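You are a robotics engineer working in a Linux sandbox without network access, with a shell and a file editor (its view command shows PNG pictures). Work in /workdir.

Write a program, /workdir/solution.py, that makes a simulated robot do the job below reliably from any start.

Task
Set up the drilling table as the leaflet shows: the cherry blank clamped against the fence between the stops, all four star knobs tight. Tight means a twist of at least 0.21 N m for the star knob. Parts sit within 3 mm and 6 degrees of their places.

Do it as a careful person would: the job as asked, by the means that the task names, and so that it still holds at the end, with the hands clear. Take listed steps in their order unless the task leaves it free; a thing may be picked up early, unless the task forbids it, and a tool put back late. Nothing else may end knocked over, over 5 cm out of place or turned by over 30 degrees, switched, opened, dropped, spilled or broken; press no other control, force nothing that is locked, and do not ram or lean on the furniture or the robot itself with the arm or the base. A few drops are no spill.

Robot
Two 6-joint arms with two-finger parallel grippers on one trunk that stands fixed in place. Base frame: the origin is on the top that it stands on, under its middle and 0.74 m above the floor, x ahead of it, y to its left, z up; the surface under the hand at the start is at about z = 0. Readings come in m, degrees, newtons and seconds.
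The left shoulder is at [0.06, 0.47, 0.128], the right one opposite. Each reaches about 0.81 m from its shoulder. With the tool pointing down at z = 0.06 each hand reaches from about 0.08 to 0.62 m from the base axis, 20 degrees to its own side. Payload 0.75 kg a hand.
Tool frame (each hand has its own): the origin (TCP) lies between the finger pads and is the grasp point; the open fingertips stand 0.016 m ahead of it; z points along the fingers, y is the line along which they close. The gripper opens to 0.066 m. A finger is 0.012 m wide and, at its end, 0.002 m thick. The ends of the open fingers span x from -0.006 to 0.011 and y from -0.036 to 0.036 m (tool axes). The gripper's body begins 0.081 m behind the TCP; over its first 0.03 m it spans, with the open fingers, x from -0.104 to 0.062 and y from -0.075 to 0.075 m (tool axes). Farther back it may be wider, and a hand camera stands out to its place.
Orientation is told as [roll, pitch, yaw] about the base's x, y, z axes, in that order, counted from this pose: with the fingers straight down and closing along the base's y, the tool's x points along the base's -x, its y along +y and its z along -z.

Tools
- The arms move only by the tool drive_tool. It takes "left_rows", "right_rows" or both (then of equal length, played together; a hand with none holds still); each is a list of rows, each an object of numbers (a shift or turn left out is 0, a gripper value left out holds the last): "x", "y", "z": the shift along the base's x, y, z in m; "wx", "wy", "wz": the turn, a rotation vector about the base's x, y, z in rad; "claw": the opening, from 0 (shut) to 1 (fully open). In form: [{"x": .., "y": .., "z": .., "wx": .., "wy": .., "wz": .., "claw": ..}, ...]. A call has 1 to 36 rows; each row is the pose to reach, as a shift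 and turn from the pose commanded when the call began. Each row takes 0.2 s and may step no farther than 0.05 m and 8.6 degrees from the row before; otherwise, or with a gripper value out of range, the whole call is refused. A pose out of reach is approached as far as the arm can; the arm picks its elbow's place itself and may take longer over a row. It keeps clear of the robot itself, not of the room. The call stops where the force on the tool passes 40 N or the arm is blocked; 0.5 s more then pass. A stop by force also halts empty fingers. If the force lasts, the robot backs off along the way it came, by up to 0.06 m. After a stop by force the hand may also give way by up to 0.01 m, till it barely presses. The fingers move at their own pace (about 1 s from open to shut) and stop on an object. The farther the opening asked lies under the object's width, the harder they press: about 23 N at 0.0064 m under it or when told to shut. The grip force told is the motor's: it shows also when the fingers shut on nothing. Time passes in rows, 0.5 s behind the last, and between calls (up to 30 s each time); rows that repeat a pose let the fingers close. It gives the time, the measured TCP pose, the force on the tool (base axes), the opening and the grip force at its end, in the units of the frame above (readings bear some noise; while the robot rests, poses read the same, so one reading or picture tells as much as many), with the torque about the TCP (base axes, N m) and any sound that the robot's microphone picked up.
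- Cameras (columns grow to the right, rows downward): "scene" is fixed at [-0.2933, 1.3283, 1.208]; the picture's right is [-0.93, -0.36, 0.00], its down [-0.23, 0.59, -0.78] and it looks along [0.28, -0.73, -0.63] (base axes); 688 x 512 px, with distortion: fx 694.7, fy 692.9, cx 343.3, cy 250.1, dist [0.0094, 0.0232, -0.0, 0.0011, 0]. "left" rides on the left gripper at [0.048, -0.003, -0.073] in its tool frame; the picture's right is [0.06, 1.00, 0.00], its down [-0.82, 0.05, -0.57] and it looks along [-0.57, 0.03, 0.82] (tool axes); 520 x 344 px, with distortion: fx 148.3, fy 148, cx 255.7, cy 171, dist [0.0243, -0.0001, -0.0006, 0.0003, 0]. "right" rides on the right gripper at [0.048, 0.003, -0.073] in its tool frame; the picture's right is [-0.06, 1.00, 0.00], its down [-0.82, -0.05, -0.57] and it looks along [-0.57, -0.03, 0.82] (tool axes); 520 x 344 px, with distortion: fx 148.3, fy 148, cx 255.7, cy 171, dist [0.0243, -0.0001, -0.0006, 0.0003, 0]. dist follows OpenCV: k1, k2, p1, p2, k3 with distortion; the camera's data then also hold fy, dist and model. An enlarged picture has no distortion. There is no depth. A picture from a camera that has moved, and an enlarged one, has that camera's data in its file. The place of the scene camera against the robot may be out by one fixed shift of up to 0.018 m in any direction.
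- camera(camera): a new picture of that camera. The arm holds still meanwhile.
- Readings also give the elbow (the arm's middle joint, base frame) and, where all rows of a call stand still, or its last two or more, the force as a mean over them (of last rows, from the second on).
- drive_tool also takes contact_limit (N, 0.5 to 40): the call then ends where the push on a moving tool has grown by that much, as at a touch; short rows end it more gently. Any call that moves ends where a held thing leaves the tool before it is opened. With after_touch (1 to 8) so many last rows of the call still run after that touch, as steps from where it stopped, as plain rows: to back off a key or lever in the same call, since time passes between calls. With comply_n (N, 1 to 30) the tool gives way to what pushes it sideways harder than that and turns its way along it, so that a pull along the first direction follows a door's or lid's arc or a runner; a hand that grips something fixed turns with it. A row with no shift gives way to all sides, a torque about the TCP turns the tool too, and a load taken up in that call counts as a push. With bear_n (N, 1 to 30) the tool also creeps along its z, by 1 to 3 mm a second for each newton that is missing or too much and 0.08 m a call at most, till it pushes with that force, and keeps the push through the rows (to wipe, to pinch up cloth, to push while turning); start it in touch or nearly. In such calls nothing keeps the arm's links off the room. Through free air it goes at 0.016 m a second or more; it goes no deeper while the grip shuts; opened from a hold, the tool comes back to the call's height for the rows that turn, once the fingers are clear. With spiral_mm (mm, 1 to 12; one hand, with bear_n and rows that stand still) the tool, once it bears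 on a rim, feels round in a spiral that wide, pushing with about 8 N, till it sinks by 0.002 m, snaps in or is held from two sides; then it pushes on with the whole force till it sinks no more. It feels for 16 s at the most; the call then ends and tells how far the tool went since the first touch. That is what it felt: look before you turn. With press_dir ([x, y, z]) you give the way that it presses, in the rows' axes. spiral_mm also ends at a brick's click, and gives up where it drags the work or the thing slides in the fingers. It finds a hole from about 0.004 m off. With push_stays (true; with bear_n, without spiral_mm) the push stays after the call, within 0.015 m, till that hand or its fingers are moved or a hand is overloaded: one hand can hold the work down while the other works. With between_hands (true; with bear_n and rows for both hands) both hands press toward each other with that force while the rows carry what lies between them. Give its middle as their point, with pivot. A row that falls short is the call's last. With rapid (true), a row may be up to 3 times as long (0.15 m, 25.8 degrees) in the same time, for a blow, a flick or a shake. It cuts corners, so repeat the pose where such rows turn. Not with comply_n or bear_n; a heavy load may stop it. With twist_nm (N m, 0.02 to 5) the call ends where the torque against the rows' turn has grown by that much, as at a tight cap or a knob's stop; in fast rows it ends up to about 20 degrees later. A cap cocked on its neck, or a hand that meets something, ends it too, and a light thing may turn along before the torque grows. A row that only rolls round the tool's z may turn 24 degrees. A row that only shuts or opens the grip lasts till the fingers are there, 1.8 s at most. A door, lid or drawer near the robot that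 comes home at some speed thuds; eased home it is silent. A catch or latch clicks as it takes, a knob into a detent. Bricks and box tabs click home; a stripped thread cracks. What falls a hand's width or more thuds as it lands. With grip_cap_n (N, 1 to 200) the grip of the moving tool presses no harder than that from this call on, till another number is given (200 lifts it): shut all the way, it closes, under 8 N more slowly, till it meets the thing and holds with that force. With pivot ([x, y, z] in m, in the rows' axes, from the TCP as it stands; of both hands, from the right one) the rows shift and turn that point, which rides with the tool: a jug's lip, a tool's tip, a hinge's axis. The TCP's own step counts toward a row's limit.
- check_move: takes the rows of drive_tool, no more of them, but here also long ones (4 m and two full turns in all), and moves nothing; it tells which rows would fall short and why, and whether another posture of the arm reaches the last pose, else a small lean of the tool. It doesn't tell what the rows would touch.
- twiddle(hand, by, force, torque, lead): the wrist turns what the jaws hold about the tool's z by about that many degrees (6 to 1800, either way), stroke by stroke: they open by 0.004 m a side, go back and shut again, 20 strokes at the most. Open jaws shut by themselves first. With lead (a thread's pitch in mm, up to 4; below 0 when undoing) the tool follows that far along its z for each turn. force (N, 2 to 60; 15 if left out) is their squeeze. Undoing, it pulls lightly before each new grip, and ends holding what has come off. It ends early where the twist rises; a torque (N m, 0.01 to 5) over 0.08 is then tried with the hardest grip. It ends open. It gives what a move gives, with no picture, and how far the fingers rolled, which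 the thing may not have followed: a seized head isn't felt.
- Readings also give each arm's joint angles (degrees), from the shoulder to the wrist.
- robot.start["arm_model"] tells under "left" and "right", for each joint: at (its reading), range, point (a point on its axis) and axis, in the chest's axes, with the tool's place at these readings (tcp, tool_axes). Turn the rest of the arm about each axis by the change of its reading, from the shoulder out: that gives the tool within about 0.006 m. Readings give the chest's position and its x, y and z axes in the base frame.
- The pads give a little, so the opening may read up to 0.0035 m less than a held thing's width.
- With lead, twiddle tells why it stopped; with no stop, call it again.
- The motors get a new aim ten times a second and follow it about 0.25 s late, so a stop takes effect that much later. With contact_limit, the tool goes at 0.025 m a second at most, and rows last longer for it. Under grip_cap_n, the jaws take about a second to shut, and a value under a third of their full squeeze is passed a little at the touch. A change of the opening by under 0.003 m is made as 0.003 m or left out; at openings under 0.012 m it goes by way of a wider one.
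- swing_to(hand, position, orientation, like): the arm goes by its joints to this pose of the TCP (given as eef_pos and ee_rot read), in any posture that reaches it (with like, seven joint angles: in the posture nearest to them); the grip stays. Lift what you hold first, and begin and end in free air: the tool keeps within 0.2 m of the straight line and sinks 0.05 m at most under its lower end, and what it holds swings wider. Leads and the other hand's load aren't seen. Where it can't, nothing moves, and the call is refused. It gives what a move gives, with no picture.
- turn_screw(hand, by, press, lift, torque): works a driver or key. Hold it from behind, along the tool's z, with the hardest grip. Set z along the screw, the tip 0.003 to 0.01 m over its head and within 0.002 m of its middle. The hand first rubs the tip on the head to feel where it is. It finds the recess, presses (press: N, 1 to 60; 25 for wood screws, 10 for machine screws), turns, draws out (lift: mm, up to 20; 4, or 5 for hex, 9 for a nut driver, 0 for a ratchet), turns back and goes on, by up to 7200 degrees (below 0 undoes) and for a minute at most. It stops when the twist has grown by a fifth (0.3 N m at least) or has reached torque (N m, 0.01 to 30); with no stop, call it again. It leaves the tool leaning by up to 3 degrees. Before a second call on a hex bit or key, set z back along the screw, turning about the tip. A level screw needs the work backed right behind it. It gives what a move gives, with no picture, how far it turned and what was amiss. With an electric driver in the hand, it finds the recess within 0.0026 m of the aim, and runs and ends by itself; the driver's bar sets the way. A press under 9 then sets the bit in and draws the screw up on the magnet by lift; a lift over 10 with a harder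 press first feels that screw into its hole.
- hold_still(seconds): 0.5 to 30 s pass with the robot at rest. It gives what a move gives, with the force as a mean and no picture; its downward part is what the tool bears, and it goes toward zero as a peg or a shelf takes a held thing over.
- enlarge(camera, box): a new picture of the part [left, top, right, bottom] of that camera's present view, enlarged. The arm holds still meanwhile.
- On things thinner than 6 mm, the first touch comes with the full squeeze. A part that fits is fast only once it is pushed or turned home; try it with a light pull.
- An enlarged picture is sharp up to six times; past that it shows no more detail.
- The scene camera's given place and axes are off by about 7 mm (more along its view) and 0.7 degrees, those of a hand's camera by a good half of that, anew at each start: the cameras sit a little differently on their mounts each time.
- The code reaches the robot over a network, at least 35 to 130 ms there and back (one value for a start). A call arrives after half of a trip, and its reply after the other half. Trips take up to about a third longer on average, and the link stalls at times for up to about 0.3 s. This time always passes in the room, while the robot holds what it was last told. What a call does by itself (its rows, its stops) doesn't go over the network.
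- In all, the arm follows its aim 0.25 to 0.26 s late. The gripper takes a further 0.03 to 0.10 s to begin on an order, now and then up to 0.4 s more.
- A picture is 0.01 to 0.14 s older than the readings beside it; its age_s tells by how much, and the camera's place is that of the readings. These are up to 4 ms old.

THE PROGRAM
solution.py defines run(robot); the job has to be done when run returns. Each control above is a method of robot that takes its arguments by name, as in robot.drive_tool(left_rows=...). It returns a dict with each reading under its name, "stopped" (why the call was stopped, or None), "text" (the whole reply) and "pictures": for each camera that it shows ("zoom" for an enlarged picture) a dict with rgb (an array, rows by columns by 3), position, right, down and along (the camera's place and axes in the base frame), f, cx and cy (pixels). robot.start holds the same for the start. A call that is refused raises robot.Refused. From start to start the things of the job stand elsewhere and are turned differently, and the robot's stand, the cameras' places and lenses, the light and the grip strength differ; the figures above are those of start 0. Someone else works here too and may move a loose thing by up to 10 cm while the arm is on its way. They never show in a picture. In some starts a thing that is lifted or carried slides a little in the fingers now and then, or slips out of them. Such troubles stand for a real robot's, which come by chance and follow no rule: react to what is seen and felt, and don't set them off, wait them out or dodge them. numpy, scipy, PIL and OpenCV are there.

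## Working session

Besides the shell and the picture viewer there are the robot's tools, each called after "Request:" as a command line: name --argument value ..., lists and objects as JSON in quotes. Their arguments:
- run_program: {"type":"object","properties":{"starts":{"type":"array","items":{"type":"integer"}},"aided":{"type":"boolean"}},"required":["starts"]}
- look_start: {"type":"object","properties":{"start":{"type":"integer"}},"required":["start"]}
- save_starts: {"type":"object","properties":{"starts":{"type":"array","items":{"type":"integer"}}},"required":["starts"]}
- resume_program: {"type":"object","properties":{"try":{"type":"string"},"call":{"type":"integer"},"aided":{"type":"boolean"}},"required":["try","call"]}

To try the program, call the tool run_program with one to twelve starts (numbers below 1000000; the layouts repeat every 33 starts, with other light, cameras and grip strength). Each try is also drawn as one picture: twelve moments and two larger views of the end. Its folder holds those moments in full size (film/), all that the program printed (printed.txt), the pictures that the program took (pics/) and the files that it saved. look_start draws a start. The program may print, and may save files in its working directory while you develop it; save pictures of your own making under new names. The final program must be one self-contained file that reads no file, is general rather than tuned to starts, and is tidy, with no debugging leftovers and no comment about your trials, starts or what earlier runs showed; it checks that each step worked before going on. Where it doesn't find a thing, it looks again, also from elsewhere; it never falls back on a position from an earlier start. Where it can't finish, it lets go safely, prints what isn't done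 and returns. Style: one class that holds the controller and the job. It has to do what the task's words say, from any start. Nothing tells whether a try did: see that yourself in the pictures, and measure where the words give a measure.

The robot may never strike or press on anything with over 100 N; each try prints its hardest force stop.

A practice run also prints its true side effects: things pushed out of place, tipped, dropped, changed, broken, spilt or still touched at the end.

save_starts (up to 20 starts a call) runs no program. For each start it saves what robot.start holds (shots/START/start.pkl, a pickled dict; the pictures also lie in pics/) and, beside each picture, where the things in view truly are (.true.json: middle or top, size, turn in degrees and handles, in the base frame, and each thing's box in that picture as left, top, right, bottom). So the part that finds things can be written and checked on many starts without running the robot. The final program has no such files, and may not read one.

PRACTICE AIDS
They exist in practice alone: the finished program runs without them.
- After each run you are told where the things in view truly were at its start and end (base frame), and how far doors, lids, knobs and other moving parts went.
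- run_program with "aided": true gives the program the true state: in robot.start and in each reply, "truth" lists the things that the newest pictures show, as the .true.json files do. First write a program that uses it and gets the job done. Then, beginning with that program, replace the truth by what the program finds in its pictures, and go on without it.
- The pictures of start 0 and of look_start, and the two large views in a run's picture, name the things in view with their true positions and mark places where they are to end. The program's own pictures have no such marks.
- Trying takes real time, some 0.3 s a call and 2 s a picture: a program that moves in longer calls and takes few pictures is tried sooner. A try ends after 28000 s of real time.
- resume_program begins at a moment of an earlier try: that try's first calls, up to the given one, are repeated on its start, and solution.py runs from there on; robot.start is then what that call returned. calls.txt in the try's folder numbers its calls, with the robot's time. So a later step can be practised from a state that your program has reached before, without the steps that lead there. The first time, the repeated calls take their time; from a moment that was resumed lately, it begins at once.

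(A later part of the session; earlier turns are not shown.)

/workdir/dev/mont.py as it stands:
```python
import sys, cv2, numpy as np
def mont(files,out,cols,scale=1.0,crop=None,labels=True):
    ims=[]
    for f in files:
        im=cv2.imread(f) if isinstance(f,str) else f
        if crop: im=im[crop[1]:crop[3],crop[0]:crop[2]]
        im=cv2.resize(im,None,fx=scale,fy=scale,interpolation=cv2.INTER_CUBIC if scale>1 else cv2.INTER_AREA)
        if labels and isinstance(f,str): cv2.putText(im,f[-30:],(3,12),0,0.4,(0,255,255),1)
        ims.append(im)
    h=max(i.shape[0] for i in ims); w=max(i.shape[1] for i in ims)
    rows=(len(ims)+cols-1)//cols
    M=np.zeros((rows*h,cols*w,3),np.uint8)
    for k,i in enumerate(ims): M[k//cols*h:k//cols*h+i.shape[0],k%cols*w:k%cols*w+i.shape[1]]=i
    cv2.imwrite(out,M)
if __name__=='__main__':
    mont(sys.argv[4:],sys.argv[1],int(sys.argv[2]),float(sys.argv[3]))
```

```bash
cd /workdir; python3 - <<'E'
import json
for s in range(33):
    t=json.load(open(f'shots/{s}/pics/000_scene.true.json'))['things']
    c=json.load(open(f'shots/{s}/pics/000_scene.json'))
    print(s,c['position'],c['f'],len(t))
    print('   ',' | '.join(f"{x['name'].split()[-1][:5]} {x['centre'][0]:.2f},{x['centre'][1]:.2f},{x['yaw']:.0f}" for x in t))
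E
python3 - <<'E'
import json,collections
d=collections.defaultdict(set)
for s in range(33):
    for x in json.load(open(f'/workdir/shots/{s}/pics/000_scene.true.json'))['things']:
        d[x['name']].add((tuple(x['size']),x['tilt'],tuple(x['foot_top_z'])))
for k,v in d.items(): print(k,sorted(v))
E
```

```text
0 [-0.2933, 1.3283, 1.208] 694.7 15
    table 0.40,0.06,-90 | inser 0.45,0.46,-73 | fence 0.22,0.02,-87 | blank 0.34,0.32,-5 | block 0.54,0.33,1 | riser 0.41,-0.43,-55 | arm 0.07,-0.15,15 | block 0.28,0.42,102 | riser 0.12,-0.04,125 | arm 0.13,-0.25,-128 | knob 0.22,-0.26,-108 | knob 0.20,-0.34,-85 | knob 0.29,-0.28,-71 | knob 0.35,-0.38,-5 | leafl 0.67,-0.04,-87
1 [-0.2182, 0.933, 0.9892] 694.7 15
    table 0.40,0.06,-90 | inser 0.47,0.48,-173 | fence 0.22,0.01,87 | blank 0.39,0.28,-5 | block 0.06,0.27,-43 | riser 0.17,-0.27,69 | arm 0.38,-0.37,173 | block 0.35,0.54,101 | riser 0.48,-0.19,-73 | arm 0.58,-0.23,-154 | knob 0.24,-0.26,-60 | knob 0.27,-0.41,87 | knob 0.33,-0.27,-150 | knob 0.25,-0.32,-19 | leafl 0.69,0.14,-95
2 [-0.1158, 0.7339, 1.166] 694.7 15
    table 0.40,0.06,-90 | inser 0.60,0.38,44 | fence 0.19,0.03,-95 | blank 0.34,0.28,-179 | block 0.09,0.12,-37 | riser 0.11,-0.23,-48 | arm 0.45,-0.21,106 | block 0.38,0.40,-74 | riser 0.17,-0.36,-122 | arm 0.28,-0.42,84 | knob 0.24,-0.25,-108 | knob 0.26,-0.34,-70 | knob 0.41,-0.33,-53 | knob 0.35,-0.23,90 | leafl 0.69,0.09,-83
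3 [-0.1921, -0.8845, 1.0443] 694.7 15
    table 0.40,0.06,-90 | inser 0.42,0.48,-37 | fence 0.21,0.09,-87 | blank 0.40,0.33,-172 | block 0.21,0.38,-165 | riser 0.48,-0.19,174 | arm 0.14,-0.16,9 | block 0.31,0.46,109 | riser 0.36,-0.20,-8 | arm 0.39,-0.41,11 | knob 0.12,-0.25,175 | knob 0.24,-0.37,-86 | knob 0.39,-0.31,-42 | knob 0.31,-0.28,-5 | leafl 0.65,0.00,-86
4 [-0.587, 0.7652, 0.9807] 694.7 15
    table 0.40,0.06,-90 | inser 0.38,0.43,-65 | fence 0.20,0.07,-101 | blank 0.36,0.33,0 | block 0.18,0.31,-1 | riser 0.25,-0.39,10 | arm 0.48,-0.17,130 | block 0.51,0.52,-88 | riser 0.43,-0.37,-84 | arm 0.08,-0.12,-81 | knob 0.14,-0.19,-59 | knob 0.21,-0.33,-91 | knob 0.42,-0.27,-66 | knob 0.37,-0.37,-65 | leafl 0.69,0.09,-79
5 [-0.1028, 0.4197, 0.8665] 519.2 15
    table 0.40,0.06,-90 | inser 0.68,0.28,-153 | fence 0.19,0.07,102 | blank 0.28,0.30,3 | block 0.37,0.48,-125 | riser 0.32,-0.30,-151 | arm 0.44,-0.18,-96 | block 0.22,0.40,149 | riser 0.19,-0.18,137 | arm 0.42,-0.31,-55 | knob 0.23,-0.26,-86 | knob 0.17,-0.31,174 | knob 0.37,-0.23,-61 | knob 0.34,-0.38,-4 | leafl 0.68,-0.03,-80
6 [-0.4613, 0.592, 1.0742] 694.7 15
    table 0.40,0.06,-90 | inser 0.57,0.37,-129 | fence 0.18,-0.01,-108 | blank 0.36,0.28,-1 | block 0.13,0.32,-127 | riser 0.49,-0.28,-52 | arm 0.49,-0.18,85 | block 0.39,0.46,111 | riser 0.37,-0.35,-96 | arm 0.18,-0.31,-4 | knob 0.24,-0.28,-98 | knob 0.31,-0.41,-62 | knob 0.38,-0.27,-87 | knob 0.31,-0.34,-7 | leafl 0.69,0.04,-82
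7 [-0.0689, 0.5, 0.9138] 514.7 15
    table 0.34,-0.04,-90 | inser 0.44,0.31,-105 | fence 0.19,-0.01,-94 | blank 0.26,0.23,13 | block 0.10,0.03,39 | riser 0.05,-0.09,20 | arm 0.36,-0.28,-86 | block 0.27,0.41,64 | riser 0.45,-0.47,101 | arm 0.37,-0.38,-142 | knob 0.06,-0.32,-126 | knob 0.18,-0.41,-41 | knob 0.29,-0.38,-35 | knob 0.17,-0.33,-17 | leafl 0.61,-0.05,-95
8 [-0.1907, 1.057, 1.4693] 694.7 15
    table 0.40,0.06,-90 | inser 0.52,0.44,28 | fence 0.24,0.07,-92 | blank 0.47,0.29,2 | block 0.16,0.34,28 | riser 0.10,-0.17,-152 | arm 0.14,-0.06,146 | block 0.38,0.39,-44 | riser 0.12,-0.31,-11 | arm 0.40,-0.26,-62 | knob 0.17,-0.24,-107 | knob 0.24,-0.38,-67 | knob 0.38,-0.18,-56 | knob 0.34,-0.39,-29 | leafl 0.70,0.00,-96
9 [-0.3543, 0.8463, 0.8933] 694.7 14
    table 0.40,-0.04,-90 | inser 0.28,0.32,78 | fence 0.23,-0.06,-94 | blank 0.31,0.22,10 | block 0.10,0.11,39 | riser 0.48,-0.26,-91 | arm 0.49,-0.37,23 | block 0.38,0.40,18 | riser 0.06,-0.07,73 | arm 0.37,-0.35,-8 | knob 0.17,-0.30,-34 | knob 0.23,-0.47,-41 | knob 0.31,-0.38,-48 | knob 0.20,-0.36,-48
10 [-0.1342, 0.6329, 1.1418] 622.2 15
    table 0.40,0.01,-90 | inser 0.43,0.37,24 | fence 0.24,0.00,-89 | blank 0.34,0.28,-2 | block 0.16,0.11,167 | riser 0.45,-0.24,-87 | arm 0.54,-0.36,-39 | block 0.08,0.28,-11 | riser 0.29,-0.44,-61 | arm 0.53,-0.23,25 | knob 0.24,-0.32,-89 | knob 0.15,-0.30,-86 | knob 0.36,-0.32,-64 | knob 0.36,-0.43,-39 | leafl 0.69,0.10,-99
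11 [-0.115, 0.9662, 1.0154] 694.7 15
    table 0.40,0.06,-90 | inser 0.46,0.44,114 | fence 0.23,0.04,-87 | blank 0.26,0.30,8 | block 0.12,0.20,-75 | riser 0.32,-0.44,167 | arm 0.54,-0.17,77 | block 0.24,0.39,-65 | riser 0.39,-0.30,-26 | arm 0.09,-0.31,-176 | knob 0.22,-0.27,-97 | knob 0.22,-0.36,-110 | knob 0.43,-0.24,-81 | knob 0.32,-0.36,11 | leafl 0.63,0.18,-91
12 [-0.4206, 0.8548, 1.404] 694.7 15
    table 0.40,0.06,-90 | inser 0.24,0.42,131 | fence 0.23,0.07,-92 | blank 0.31,0.29,0 | block 0.41,0.44,114 | riser 0.12,-0.08,102 | arm 0.61,-0.29,71 | block 0.48,0.34,143 | riser 0.12,-0.20,109 | arm 0.47,-0.23,84 | knob 0.23,-0.29,180 | knob 0.24,-0.39,29 | knob 0.37,-0.23,-66 | knob 0.42,-0.38,-34 | leafl 0.67,-0.01,-90
13 [-0.1271, 0.4501, 0.8606] 473.6 14
    table 0.40,-0.04,-90 | inser 0.63,0.36,-141 | fence 0.23,-0.02,-94 | blank 0.28,0.24,171 | block 0.50,0.28,99 | riser 0.32,-0.53,-118 | arm 0.48,-0.40,16 | block 0.18,0.39,-65 | riser 0.37,-0.30,21 | arm 0.40,-0.46,-149 | knob 0.23,-0.37,-29 | knob 0.20,-0.47,-90 | knob 0.30,-0.37,-78 | knob 0.29,-0.45,-31
14 [0.0276, 0.6094, 0.8663] 523.0 15
    table 0.40,0.06,-90 | inser 0.63,0.40,144 | fence 0.20,0.05,-88 | blank 0.36,0.31,5 | block 0.29,0.47,71 | riser 0.12,-0.00,151 | arm 0.46,-0.41,-131 | block 0.11,0.23,-36 | riser 0.06,-0.18,-126 | arm 0.46,-0.28,-107 | knob 0.37,-0.19,-61 | knob 0.13,-0.31,-77 | knob 0.36,-0.28,-59 | knob 0.30,-0.38,-53 | leafl 0.64,0.08,-86
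15 [-0.4745, 0.895, 1.3097] 694.7 15
    table 0.40,0.06,-90 | inser 0.45,0.41,-173 | fence 0.24,0.05,-90 | blank 0.44,0.30,9 | block 0.35,0.42,-80 | riser 0.15,-0.10,148 | arm 0.41,-0.22,166 | block 0.24,0.38,-109 | riser 0.39,-0.33,-175 | arm 0.51,-0.21,-121 | knob 0.18,-0.25,-96 | knob 0.21,-0.37,-97 | knob 0.30,-0.25,-83 | knob 0.28,-0.35,-36 | leafl 0.67,0.03,-92
16 [-0.1354, -1.3244, 1.107] 694.7 14
    table 0.40,0.06,-90 | inser 0.63,0.28,38 | fence 0.21,0.02,-92 | blank 0.34,0.32,1 | block 0.07,0.10,-5 | riser 0.11,0.00,82 | arm 0.46,-0.17,74 | block 0.21,0.47,-170 | riser 0.03,-0.29,31 | arm 0.41,-0.41,-149 | knob 0.14,-0.29,-46 | knob 0.38,-0.25,30 | knob 0.26,-0.23,-11 | leafl 0.64,-0.02,-87
17 [-0.2388, 0.8252, 1.1182] 624.4 15
    table 0.40,0.06,-90 | inser 0.23,0.52,-35 | fence 0.20,0.06,-88 | blank 0.28,0.32,15 | block 0.50,0.34,133 | riser 0.42,-0.18,-109 | arm 0.11,-0.19,-100 | block 0.35,0.51,-164 | riser 0.32,-0.18,-90 | arm 0.41,-0.31,89 | knob 0.19,-0.30,-84 | knob 0.12,-0.35,65 | knob 0.25,-0.23,-67 | knob 0.23,-0.35,-11 | leafl 0.69,0.06,-82
18 [-0.0955, 0.7935, 0.7853] 521.9 15
    table 0.40,0.06,-90 | inser 0.33,0.45,-146 | fence 0.22,0.04,-88 | blank 0.38,0.31,9 | block 0.06,0.15,-161 | riser 0.15,-0.10,-35 | arm 0.08,-0.15,-11 | block 0.61,0.47,53 | riser 0.43,-0.30,-70 | arm 0.05,-0.24,-87 | knob 0.16,-0.23,159 | knob 0.25,-0.41,1 | knob 0.25,-0.26,-87 | knob 0.31,-0.35,-29 | leafl 0.62,0.07,-90
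19 [-0.3607, -0.8365, 1.4701] 694.7 15
    table 0.40,-0.04,-90 | inser 0.58,0.28,48 | fence 0.23,-0.02,-95 | blank 0.37,0.20,3 | block 0.19,0.28,73 | riser 0.12,-0.05,-108 | arm 0.50,-0.28,5 | block 0.29,0.34,146 | riser 0.28,-0.50,-52 | arm 0.41,-0.35,-91 | knob 0.17,-0.29,121 | knob 0.35,-0.51,-94 | knob 0.38,-0.26,-65 | knob 0.44,-0.48,155 | leafl 0.71,-0.05,-87
20 [-0.3086, 0.7374, 1.4984] 694.7 15
    table 0.40,0.06,-90 | inser 0.64,0.33,152 | fence 0.23,0.06,-90 | blank 0.44,0.30,174 | block 0.08,0.18,32 | riser 0.11,0.04,-143 | arm 0.45,-0.37,111 | block 0.27,0.40,95 | riser 0.14,-0.07,-57 | arm 0.49,-0.26,-6 | knob 0.18,-0.23,-75 | knob 0.21,-0.34,-94 | knob 0.37,-0.23,-31 | knob 0.30,-0.31,-61 | leafl 0.69,-0.03,-84
21 [0.0018, 1.0578, 0.9173] 694.7 15
    table 0.40,-0.04,-90 | inser 0.56,0.36,134 | fence 0.24,-0.08,-92 | blank 0.24,0.18,3 | block 0.18,0.34,-87 | riser 0.11,-0.04,41 | arm 0.22,-0.53,-54 | block 0.38,0.33,-82 | riser 0.52,-0.28,67 | arm 0.06,-0.17,83 | knob 0.11,-0.29,-25 | knob 0.20,-0.45,-70 | knob 0.46,-0.39,67 | knob 0.34,-0.47,-71 | leafl 0.65,0.01,-92
22 [-0.0201, 0.6865, 0.8042] 599.3 15
    table 0.40,0.06,-90 | inser 0.22,0.38,175 | fence 0.23,0.05,-87 | blank 0.42,0.32,-10 | block 0.07,0.26,86 | riser 0.54,-0.22,61 | arm 0.43,-0.33,172 | block 0.33,0.46,101 | riser 0.10,-0.32,105 | arm 0.14,-0.10,168 | knob 0.16,-0.25,-103 | knob 0.25,-0.27,-85 | knob 0.31,-0.26,104 | knob 0.31,-0.35,-20 | leafl 0.68,0.13,-95
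23 [-0.3489, 0.8002, 1.5179] 694.7 15
    table 0.40,0.06,-90 | inser 0.36,0.45,-109 | fence 0.23,0.07,-87 | blank 0.46,0.31,14 | block 0.28,0.34,23 | riser 0.12,0.15,112 | arm 0.43,-0.31,-12 | block 0.24,0.49,-55 | riser 0.43,-0.16,156 | arm 0.51,-0.25,-176 | knob 0.13,-0.20,-93 | knob 0.20,-0.28,-101 | knob 0.37,-0.23,-97 | knob 0.31,-0.32,-21 | leafl 0.65,-0.02,-90
24 [-0.318, 0.8091, 1.1079] 694.7 15
    table 0.40,0.06,-90 | inser 0.45,0.49,52 | fence 0.24,0.06,-89 | blank 0.35,0.34,-7 | block 0.11,0.27,-78 | riser 0.43,-0.27,71 | arm 0.43,-0.19,-104 | block 0.26,0.47,-58 | riser 0.13,-0.06,29 | arm 0.14,-0.18,-99 | knob 0.14,-0.29,-95 | knob 0.23,-0.34,124 | knob 0.32,-0.25,-50 | knob 0.23,-0.27,-37 | leafl 0.64,-0.03,-89
25 [-0.3006, 0.9472, 1.5147] 694.7 15
    table 0.40,0.06,-90 | inser 0.50,0.38,-113 | fence 0.21,-0.02,79 | blank 0.38,0.28,0 | block 0.05,0.13,-138 | riser 0.44,-0.34,162 | arm 0.44,-0.26,-125 | block 0.31,0.50,38 | riser 0.42,-0.17,147 | arm 0.16,-0.35,171 | knob 0.17,-0.25,-129 | knob 0.23,-0.37,99 | knob 0.26,-0.24,-149 | knob 0.36,-0.28,-58 | leafl 0.66,-0.03,-100
26 [-0.3004, 0.7606, 1.1185] 694.7 14
    table 0.40,-0.04,-90 | inser 0.46,0.22,138 | fence 0.24,-0.03,-87 | blank 0.27,0.22,-179 | block 0.04,0.24,-86 | riser 0.16,0.13,52 | arm 0.11,-0.19,-48 | block 0.60,0.39,82 | riser 0.40,-0.36,-127 | arm 0.61,-0.34,134 | knob 0.15,-0.33,-147 | knob 0.22,-0.46,-57 | knob 0.26,-0.38,-67 | knob 0.40,-0.48,-51
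27 [-0.4708, 0.6002, 1.0499] 694.7 15
    table 0.40,-0.04,-90 | inser 0.44,0.36,-64 | fence 0.24,-0.03,-92 | blank 0.47,0.21,6 | block 0.20,0.27,-84 | riser 0.33,-0.48,-14 | arm 0.11,-0.29,94 | block 0.33,0.39,-92 | riser 0.17,-0.18,-117 | arm 0.48,-0.32,-22 | knob 0.18,-0.39,-114 | knob 0.24,-0.48,8 | knob 0.27,-0.34,-61 | knob 0.41,-0.38,-29 | leafl 0.68,-0.12,-90
28 [-0.0168, 0.5936, 0.8848] 558.8 15
    table 0.40,0.06,-90 | inser 0.49,0.46,-59 | fence 0.19,0.07,-105 | blank 0.37,0.34,179 | block 0.34,0.47,-144 | riser 0.19,-0.37,-164 | arm 0.42,-0.32,-53 | block 0.27,0.43,175 | riser 0.05,-0.13,-35 | arm 0.43,-0.21,-102 | knob 0.23,-0.29,-77 | knob 0.33,-0.41,-31 | knob 0.29,-0.26,-46 | knob 0.31,-0.34,-24 | leafl 0.64,0.15,-87
29 [-1.0162, -1.2852, 1.4934] 694.7 15
    table 0.40,-0.04,-90 | inser 0.33,0.34,-112 | fence 0.24,-0.06,-89 | blank 0.36,0.20,11 | block 0.14,0.32,-70 | riser 0.10,-0.26,-12 | arm 0.42,-0.30,62 | block 0.46,0.41,147 | riser 0.17,-0.15,-72 | arm 0.27,-0.57,-111 | knob 0.24,-0.33,-90 | knob 0.23,-0.39,-51 | knob 0.31,-0.38,-76 | knob 0.39,-0.39,-53 | leafl 0.67,-0.16,-104
30 [-0.3119, -0.5755, 0.7017] 571.0 15
    table 0.29,0.06,-90 | inser 0.40,0.49,-65 | fence 0.11,0.04,-98 | blank 0.29,0.29,-4 | block 0.02,0.16,170 | riser 0.35,-0.31,-109 | arm 0.33,-0.14,-97 | block 0.28,0.39,25 | riser -0.06,-0.25,-118 | arm 0.37,-0.20,-100 | knob 0.06,-0.18,-70 | knob 0.24,-0.41,9 | knob 0.18,-0.26,-66 | knob 0.26,-0.33,132 | leafl 0.57,0.06,-101
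31 [-0.3341, 1.0707, 0.8284] 694.7 15
    table 0.29,0.06,-90 | inser 0.37,0.52,143 | fence 0.09,0.04,-88 | blank 0.26,0.35,15 | block -0.04,0.22,66 | riser 0.41,-0.15,118 | arm 0.30,-0.26,-145 | block 0.49,0.43,61 | riser 0.29,-0.35,86 | arm 0.43,-0.30,-122 | knob 0.09,-0.22,-60 | knob 0.02,-0.20,63 | knob 0.20,-0.27,145 | knob 0.19,-0.34,-60 | leafl 0.56,0.13,-79
32 [0.0163, 0.6819, 0.8311] 519.9 15
    table 0.40,0.06,-90 | inser 0.44,0.45,-23 | fence 0.23,0.06,-86 | blank 0.29,0.31,2 | block 0.36,0.45,170 | riser 0.24,-0.32,165 | arm 0.15,-0.15,84 | block 0.07,0.31,105 | riser 0.48,-0.40,-165 | arm 0.21,-0.43,-135 | knob 0.21,-0.25,-79 | knob 0.12,-0.31,-57 | knob 0.34,-0.27,-15 | knob 0.40,-0.23,-35 | leafl 0.67,0.14,-92
drilling table [((0.34, 0.22, 0.088), 0, (0.0, 0.088))]
backer insert [((0.056, 0.056, 0.018), 0, (0.0, 0.018))]
maple fence [((0.33, 0.04, 0.057), 0, (0.0, 0.057))]
cherry rail blank [((0.239, 0.055, 0.019), 0, (0.0, 0.019))]
stop block [((0.03, 0.076, 0.058), 0, (0.0, 0.058))]
walnut riser [((0.038, 0.04, 0.03), 0, (0.0, 0.03)), ((0.038, 0.04, 0.03), 0, (0.007, 0.037)), ((0.038, 0.04, 0.03), 19, (-0.005, 0.036)), ((0.038, 0.04, 0.03), 21, (-0.005, 0.037)), ((0.038, 0.04, 0.03), 24, (-0.005, 0.038))]
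hold-down arm [((0.022, 0.094, 0.016), 0, (0.0, 0.016))]
star knob [((0.033, 0.038, 0.021), 0, (0.0, 0.021))]
drilling table leaflet [((0.42, 0.193, 0.265), 0, (0.0, 0.265))]
```

```bash
cd /workdir; cat > solution.py <<'E'
import numpy as np
def run(robot):
    n=12
    rows=[dict(x=0.15*(i+1)/n,y=0.16*(i+1)/n,z=0.0,wy=-0.6*(i+1)/n) for i in range(n)]
    lrows=[dict(x=-0.05*(i+1)/n,y=0.15*(i+1)/n,z=0.05*(i+1)/n) for i in range(n)]
    r=robot.drive_tool(right_rows=rows,left_rows=lrows)
    print(r['text']); print(r.keys(), r['pictures'].keys())
    r=robot.camera(camera="right")
    print(r['text']); print(r.keys())
    for y in (20,90,160):
        for x in (130,220,310):
            robot.enlarge(camera="right",box=[x,y,x+110,y+73])
E
```

```text
(no output)
```

Request:
run_program --starts '[0]'

```text
start 0: the program ran to its end; ended at 4 s after 11 calls; force stops 0; side effects: none; picture: runs/004_start0/film.png
truly, at the start (base frame, m): drilling table middle [0.395, 0.06, 0.044], turned -90.0 degrees; backer insert middle [0.453, 0.463, 0.009], turned -73.0 degrees; maple fence middle [0.224, 0.021, 0.029], turned -87.0 degrees; cherry rail blank middle [0.338, 0.324, 0.01], turned -5.0 degrees; stop block middle [0.535, 0.332, 0.029], turned 1.0 degrees; walnut riser middle [0.413, -0.427, 0.015], turned -55.0 degrees; hold-down arm middle [0.067, -0.151, 0.008], turned 15.0 degrees; stop block middle [0.276, 0.416, 0.029], turned 102.0 degrees; walnut riser middle [0.121, -0.045, 0.015], turned 125.0 degrees; hold-down arm middle [0.134, -0.254, 0.008], turned -128.0 degrees; star knob middle [0.22, -0.263, 0.011], turned -108.0 degrees; star knob middle [0.202, -0.335, 0.011], turned -85.0 degrees; star knob middle [0.288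, -0.281, 0.011], turned -71.0 degrees; star knob middle [0.346, -0.376, 0.011], turned -5.0 degrees; drilling table leaflet middle [0.67, -0.041, 0.133], turned -87.0 degrees
truly, at the end (base frame, m): drilling table middle [0.395, 0.06, 0.044], turned -90.0 degrees; backer insert middle [0.453, 0.463, 0.009], turned -73.0 degrees; maple fence middle [0.224, 0.021, 0.029], turned -87.0 degrees; cherry rail blank middle [0.338, 0.324, 0.01], turned -5.0 degrees; stop block middle [0.535, 0.332, 0.029], turned 1.0 degrees; walnut riser middle [0.413, -0.427, 0.015], turned -55.0 degrees; hold-down arm middle [0.067, -0.151, 0.008], turned 15.0 degrees; stop block middle [0.276, 0.416, 0.029], turned 102.0 degrees; walnut riser middle [0.121, -0.045, 0.015], turned 125.0 degrees; hold-down arm middle [0.134, -0.254, 0.008], turned -128.0 degrees; star knob middle [0.22, -0.263, 0.011], turned -108.0 degrees; star knob middle [0.202, -0.335, 0.011], turned -85.0 degrees; star knob middle [0.288, -0.281, 0.011], turned -71.0 degrees; star knob middle [0.346, -0.376, 0.011], turned -5.0 degrees; drilling table leaflet middle [0.67, -0.041, 0.133], turned -87.0 degrees
time_s: 3.0
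left_eef_pos: [0.289, 0.2606, 0.2687]
left_ee_rot: [0.7, 0.7, 0.0]
left_force: [8.9, -8.8, 5.4]
left_moment: [-0.1, -0.26, 0.04]
left_grip_width: 0.066
left_finger_force: 0.0
left_joint angles: [42.5, -8.3, 0.0, 91.6, 0.0, 97.7, 42.4]
left_elbow: [0.0721, 0.459, 0.4331]
right_eef_pos: [0.4372, -0.0455, 0.3002]
right_ee_rot: [0.2, -33.1, 0.1]
right_force: [-5.3, -9.4, -3.8]
right_moment: [0.18, -0.07, 0.13]
right_grip_width: 0.066
right_finger_force: 0.1
right_joint angles: [57.6, 42.7, 0.0, 15.1, -27.8, 101.3, 46.8]
right_elbow: [0.1921, -0.2611, 0.3079]
right hand out of reach, approached as far as the arm can: row 12 (row 12: the arm is stretched; short by 0.009 m and 1.0 degrees)
left joints allow a turn about the tool's z of: [210.0, -130.0]
right joints allow a turn about the tool's z of: [130.0, -220.0]
chest position: [-0.0001, -0.0001, 0.1281]
chest axes: [[1.0, 0.0, 0.0], [0.0, 1.0, 0.0], [0.0, 0.0, 1.0]]
dict_keys(['stopped', 'text', 'time_s', 'left_eef_pos', 'left_ee_rot', 'left_force', 'left_moment', 'left_grip_width', 'left_finger_force', 'left_joint angles', 'left_elbow', 'right_eef_pos', 'right_ee_rot', 'right_force', 'right_moment', 'right_grip_width', 'right_finger_force', 'right_joint angles', 'right_elbow', 'right hand out of reach, approached as far as the arm can', "left joints allow a turn about the tool's z of", "right joints allow a turn about the tool's z of", 'chest position', 'chest axes', 'pictures']) dict_keys([])
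taken
dict_keys(['stopped', 'text', 'taken', 'pictures'])
```

```bash
cd /workdir; ls runs/004_start0/pics; python3 - <<'E'
import cv2,glob,sys
sys.path.insert(0,'dev')
from mont import mont
f=sorted(glob.glob('runs/004_start0/pics/*zoom.png'))
ims=[cv2.rotate(cv2.imread(x),cv2.ROTATE_180) for x in f[::-1]]
mont(ims,'v/m1.png',3,1.2)
E
```

```text
000_left.json
000_left.png
000_right.json
000_right.png
000_scene.json
000_scene.png
002_right.json
002_right.png
003_zoom.json
003_zoom.png
004_zoom.json
004_zoom.png
005_zoom.json
005_zoom.png
006_zoom.json
006_zoom.png
007_zoom.json
007_zoom.png
008_zoom.json
008_zoom.png
009_zoom.json
009_zoom.png
010_zoom.json
010_zoom.png
011_zoom.json
011_zoom.png
```

View /workdir/v/m1.png

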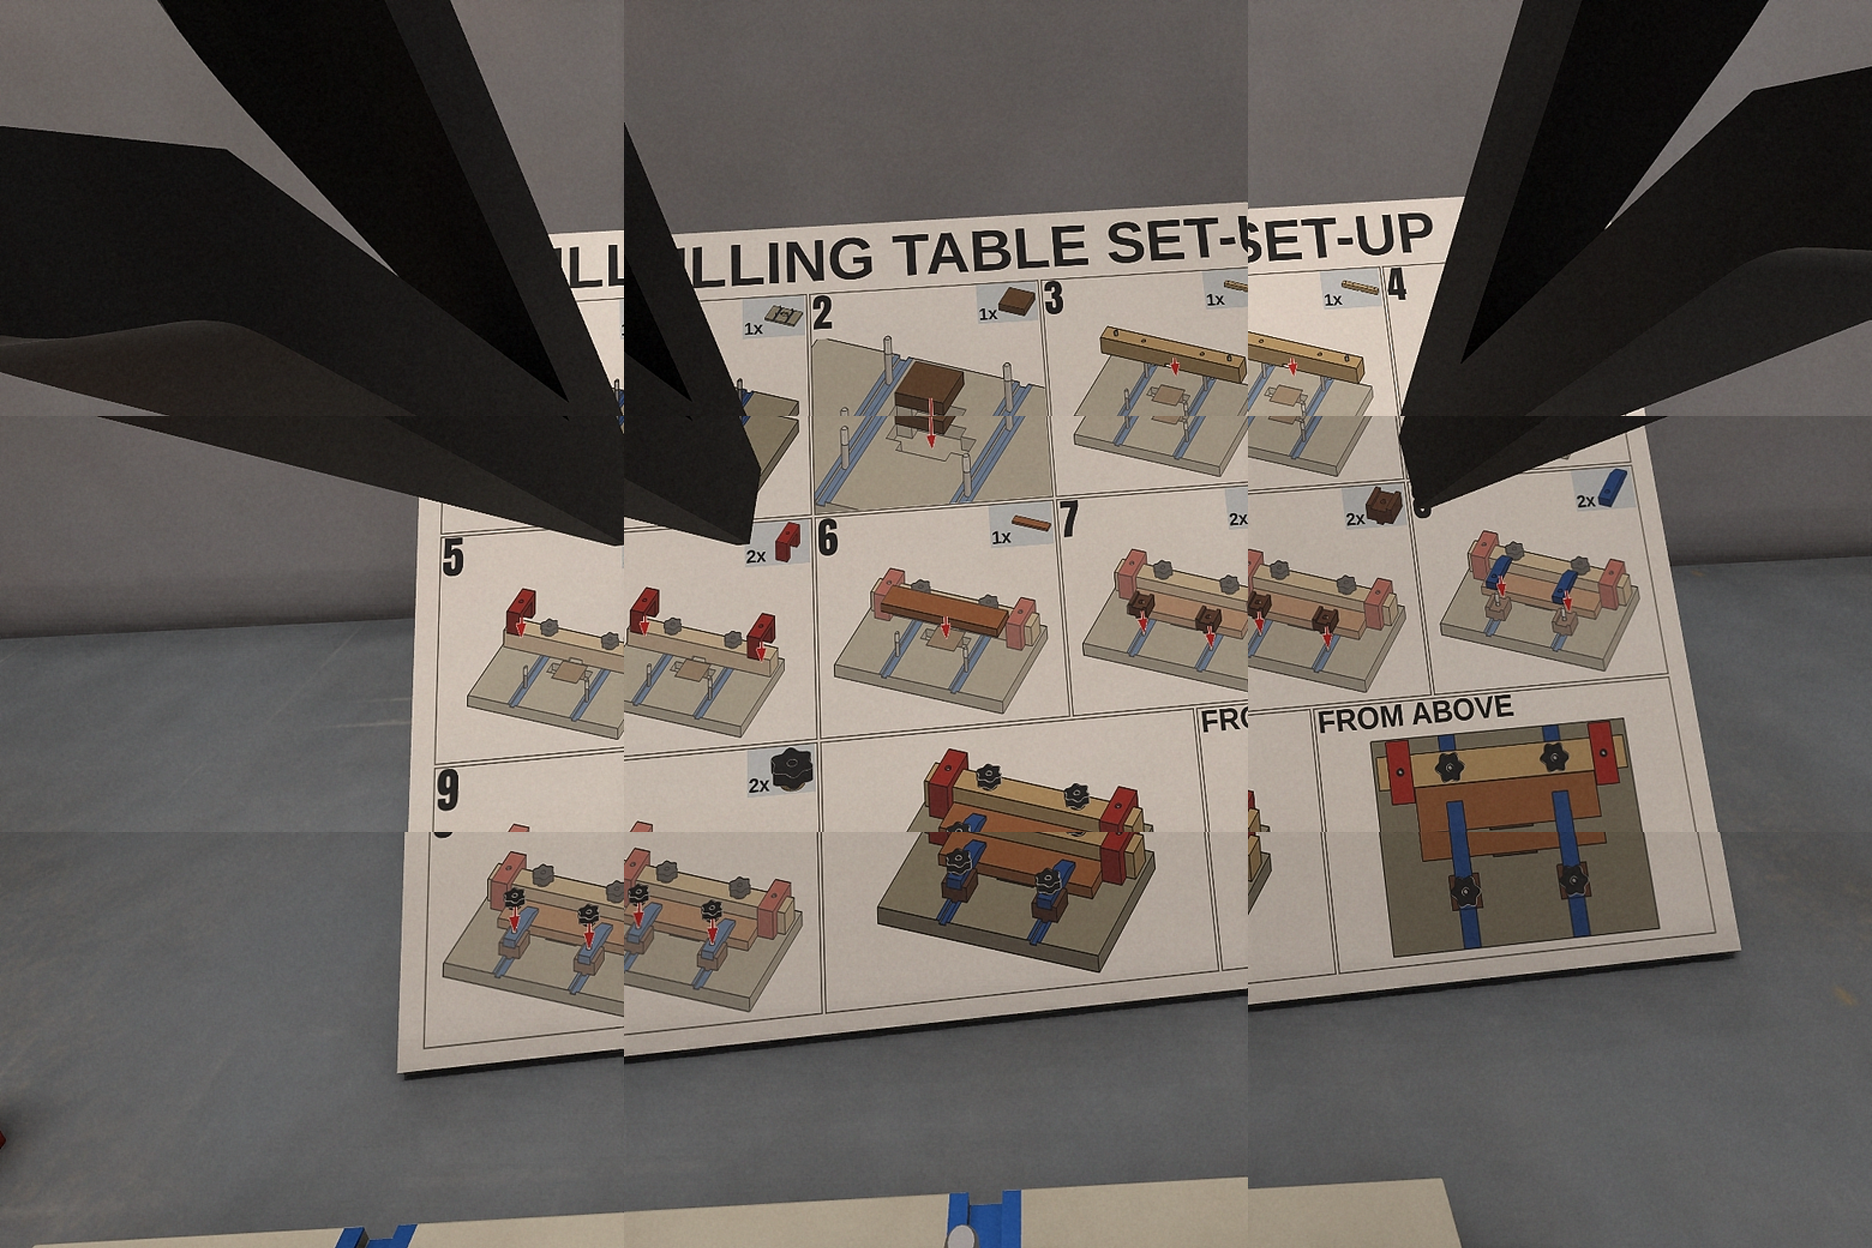

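```bash
cd /workdir; cat > dev/base.py <<'E'
import numpy as np, pickle, time
from scipy.spatial.transform import Rotation as Rot
R0=np.diag([-1.,1,-1])
def rpy(r,p,y): return Rot.from_euler('xyz',[r,p,y],degrees=True).as_matrix()@R0
class B:
    def __init__(s,robot):
        s.robot=robot; s.r=robot.start; s.log=[]; s.n=0
        s.log.append(('start',{},s.strip(robot.start)))
    def strip(s,r):
        r=dict(r); r['pictures']={k:{a:b for a,b in v.items() if a!='rgb'} for k,v in r.get('pictures',{}).items()}; return r
    def call(s,name,**k):
        r=getattr(s.robot,name)(**k); s.n+=1
        if 'left_eef_pos' in r: s.r=r
        s.log.append((name,k,s.strip(r)))
        return r
    def save(s): pickle.dump(s.log,open('log.pkl','wb'))
    def pose(s,h): return np.array(s.r[h+'_eef_pos']), rpy(*s.r[h+'_ee_rot'])
    def move(s,h,p,R=None,claw=None,step=0.03,astep=7,hold=1,**k):
        p0,Rc=s.pose(h)
        d=np.array(p)-p0; w=np.zeros(3) if R is None else Rot.from_matrix(R@Rc.T).as_rotvec()
        n=int(max(1,np.ceil(np.linalg.norm(d)/step),np.ceil(np.degrees(np.linalg.norm(w))/astep)))
        rows=[]
        for i in list(range(1,n+1))+[n]*hold:
            a=i/n; row=dict(zip(('x','y','z','wx','wy','wz'),map(float,np.r_[d*a,w*a])))
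            if claw is not None: row['claw']=claw
            rows.append(row)
        return s.call('drive_tool',**{h+'_rows':rows},**k)
    def show(s,h,tag=''):
        r=s.r; print(s.n,tag,r['time_s'],r[h+'_eef_pos'],r[h+'_ee_rot'],'F',r[h+'_force'],'M',r[h+'_moment'],'w',r[h+'_grip_width'],r[h+'_finger_force'],r['stopped'] or '',[ (k,v) for k,v in r.items() if not any(t in k for t in ('eef_pos','ee_rot','_force','_moment','grip_width','joint','elbow','chest','pictures','text','time_s','stopped','truth','arm_model'))])
    def campose(s,h,target,dist,elev,azim):
        # tool pose so that the camera looks at target from dist at elevation elev (deg), heading azim, target 18 deg above the picture's middle
        pitch=-(90-elev-35+18)
        R=rpy(0,pitch,azim)
        v=np.array([np.cos(np.radians(elev))*np.cos(np.radians(azim)),np.cos(np.radians(elev))*np.sin(np.radians(azim)),-np.sin(np.radians(elev))])
        c=np.array(target)-dist*v
        return c-R@np.array([0.048,0,-0.073]),R
    def zoom_at(s,cam,P,half):
        pic=s.call('camera',camera=cam)['pictures'][cam]
        q=np.array(P)-pic['position']; z=q@pic['along']
        u=pic['cx']+pic['f']*(q@pic['right'])/z; v=pic['cy']+pic['f']*(q@pic['down'])/z
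        hw=half*pic['f']/z; H,W=pic['rgb'].shape[:2]; hh=hw*H/W
        return s.call('enlarge',camera=cam,box=[int(max(0,u-hw)),int(max(0,v-hh)),int(min(W,u+hw)),int(min(H,v+hh))])
E
cat > dev/e1.py <<'E'
def run(robot):
    b=B(robot)
    def look(h,t,dist,elev,az,half):
        p,R=b.campose(h,t,dist,elev,az)
        p0,_=b.pose(h)
        b.move(h,[p[0],p[1],max(p[2],0.15)],R); b.move(h,p,R); b.show(h,str(np.round(p,4)))
        b.zoom_at(h,t,half)
        b.move(h,[p[0],p[1],max(p[2],0.15)],R)
    b.move('left',[0.25,0.3,0.25],rpy(0,0,0))
    look('right',[0.413,-0.427,0.015],0.16,35,0,0.06)
    look('right',[0.346,-0.376,0.011],0.16,35,0,0.06)
    look('right',[0.134,-0.254,0.008],0.17,40,120,0.08)
    look('right',[0.121,-0.045,0.015],0.17,40,125,0.06)
    look('right',[0.224,0.021,0.029],0.2,40,20,0.12)
    look('right',[0.224,0.021,0.029],0.2,50,150,0.12)
    look('right',[0.42,0.0,0.06],0.2,45,40,0.1)
    b.move('right',[0.25,-0.3,0.25],rpy(0,0,0))
    look('left',[0.535,0.332,0.029],0.18,35,0,0.08)
    look('left',[0.535,0.332,0.029],0.18,85,0,0.08)
    look('left',[0.42,0.06,0.02],0.2,80,0,0.1)
    look('left',[0.29,0.13,0.02],0.14,55,0,0.06)
    look('left',[0.36,0.13,0.06],0.17,35,-50,0.07)
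    b.save()
E
cat dev/base.py dev/e1.py > solution.py
```

```text
(no output)
```

Request:
run_program --starts '[0]' --aided true

```text
start 0: the program ran to its end; ended at 72 s after 62 calls; force stops 0; side effects: none; picture: runs/005_start0/film.png
truly, at the start (base frame, m): drilling table middle [0.395, 0.06, 0.044], turned -90.0 degrees; backer insert middle [0.453, 0.463, 0.009], turned -73.0 degrees; maple fence middle [0.224, 0.021, 0.029], turned -87.0 degrees; cherry rail blank middle [0.338, 0.324, 0.01], turned -5.0 degrees; stop block middle [0.535, 0.332, 0.029], turned 1.0 degrees; walnut riser middle [0.413, -0.427, 0.015], turned -55.0 degrees; hold-down arm middle [0.067, -0.151, 0.008], turned 15.0 degrees; stop block middle [0.276, 0.416, 0.029], turned 102.0 degrees; walnut riser middle [0.121, -0.045, 0.015], turned 125.0 degrees; hold-down arm middle [0.134, -0.254, 0.008], turned -128.0 degrees; star knob middle [0.22, -0.263, 0.011], turned -108.0 degrees; star knob middle [0.202, -0.335, 0.011], turned -85.0 degrees; star knob middle [0.288, -0.281, 0.011], turned -71.0 degrees; star knob middle [0.346, -0.376, 0.011], turned -5.0 degrees; drilling table leaflet middle [0.67, -0.041, 0.133], turned -87.0 degrees
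truly, at the end (base frame, m): drilling table middle [0.395, 0.06, 0.044], turned -90.0 degrees; backer insert middle [0.453, 0.463, 0.009], turned -73.0 degrees; maple fence middle [0.224, 0.021, 0.029], turned -87.0 degrees; cherry rail blank middle [0.338, 0.324, 0.01], turned -5.0 degrees; stop block middle [0.535, 0.332, 0.029], turned 1.0 degrees; walnut riser middle [0.413, -0.427, 0.015], turned -55.0 degrees; hold-down arm middle [0.067, -0.151, 0.008], turned 15.0 degrees; stop block middle [0.276, 0.416, 0.029], turned 102.0 degrees; walnut riser middle [0.121, -0.045, 0.015], turned 125.0 degrees; hold-down arm middle [0.134, -0.254, 0.008], turned -128.0 degrees; star knob middle [0.22, -0.263, 0.011], turned -108.0 degrees; star knob middle [0.202, -0.335, 0.011], turned -85.0 degrees; star knob middle [0.288, -0.281, 0.011], turned -71.0 degrees; star knob middle [0.346, -0.376, 0.011], turned -5.0 degrees; drilling table leaflet middle [0.67, -0.041, 0.133], turned -87.0 degrees
3 [ 0.3647 -0.427   0.0788] 6.3 [0.3658, -0.428, 0.0859] [0.2, -38.9, -0.2] F [0.8, 1.0, 5.6] M [-0.11, 0.2, -0.15] w 0.066 0.0  []
8 [ 0.2977 -0.376   0.0748] 10.7 [0.2974, -0.3769, 0.0799] [0.7, -39.0, -0.7] F [0.5, 0.0, 5.6] M [-0.04, 0.02, -0.11] w 0.066 0.1  []
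13 [ 0.1591 -0.2975  0.0822] 18.0 [0.1605, -0.2946, 0.0861] [-0.5, -32.9, 120.7] F [2.4, -1.1, 7.0] M [-0.1, 0.19, 0.12] w 0.066 0.1  []
18 [ 0.1498 -0.0861  0.0892] 23.4 [0.1508, -0.0827, 0.0964] [-0.8, -33.1, 125.8] F [0.9, 2.8, 6.6] M [-0.2, 0.11, 0.2] w 0.066 0.2  []
23 [ 0.1552 -0.004   0.1225] 29.7 [0.1522, -0.0015, 0.1271] [0.3, -33.1, 20.2] F [-0.8, 3.0, 5.0] M [-0.21, -0.13, -0.11] w 0.066 0.1  []
28 [ 0.2724 -0.0069  0.1338] 36.4 [0.2733, -0.0056, 0.1235] [1.6, -23.3, 149.4] F [10.2, 15.5, 2.1] M [-0.18, 0.24, 0.08] w 0.066 0.0  []
33 [ 0.3704 -0.0416  0.1595] 42.5 [0.3701, -0.0383, 0.1601] [0.2, -27.9, 39.8] F [2.5, 6.2, 4.3] M [-0.27, 0.06, -0.05] w 0.066 0.0  []
39 [0.4703 0.332  0.1043] 50.5 [0.471, 0.3341, 0.106] [-0.2, -38.4, 0.5] F [1.4, -0.2, 6.1] M [0.14, 0.17, 0.15] w 0.066 0.1  []
44 [0.5511 0.332  0.1269] 55.5 [0.551, 0.3306, 0.1152] [0.3, 13.4, 0.1] F [22.3, -6.8, 5.1] M [-0.01, 0.31, 0.02] w 0.066 0.1  []
49 [0.424  0.06   0.1387] 61.0 [0.4246, 0.06, 0.1141] [2.2, 8.7, 0.4] F [19.1, -19.1, 2.2] M [0.26, 0.15, -0.07] w 0.066 0.0  []
54 [0.2779 0.13   0.0801] 65.9 [0.2731, 0.1312, 0.091] [-1.7, -18.6, 0.2] F [0.1, -1.9, 6.4] M [0.24, 0.12, 0.07] w 0.066 0.1  []
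59 [0.3237 0.1733 0.1295] 70.7 [0.3243, 0.176, 0.1381] [-0.1, -39.4, -49.6] F [4.0, -1.9, 4.8] M [0.19, 0.24, 0.02] w 0.066 0.0  []
```

```bash
cd /workdir; ls runs/005_start0; python3 - <<'E'
import cv2,glob,sys
sys.path.insert(0,'dev')
from mont import mont
f=sorted(glob.glob('runs/005_start0/pics/*zoom.png'))
ims=[cv2.rotate(cv2.imread(x),cv2.ROTATE_180) for x in f]
mont(ims,'v/m1.png',3,1.2)
E
```

```text
calls.txt
film
film.png
log.pkl
pics
printed.txt
solution.py
```

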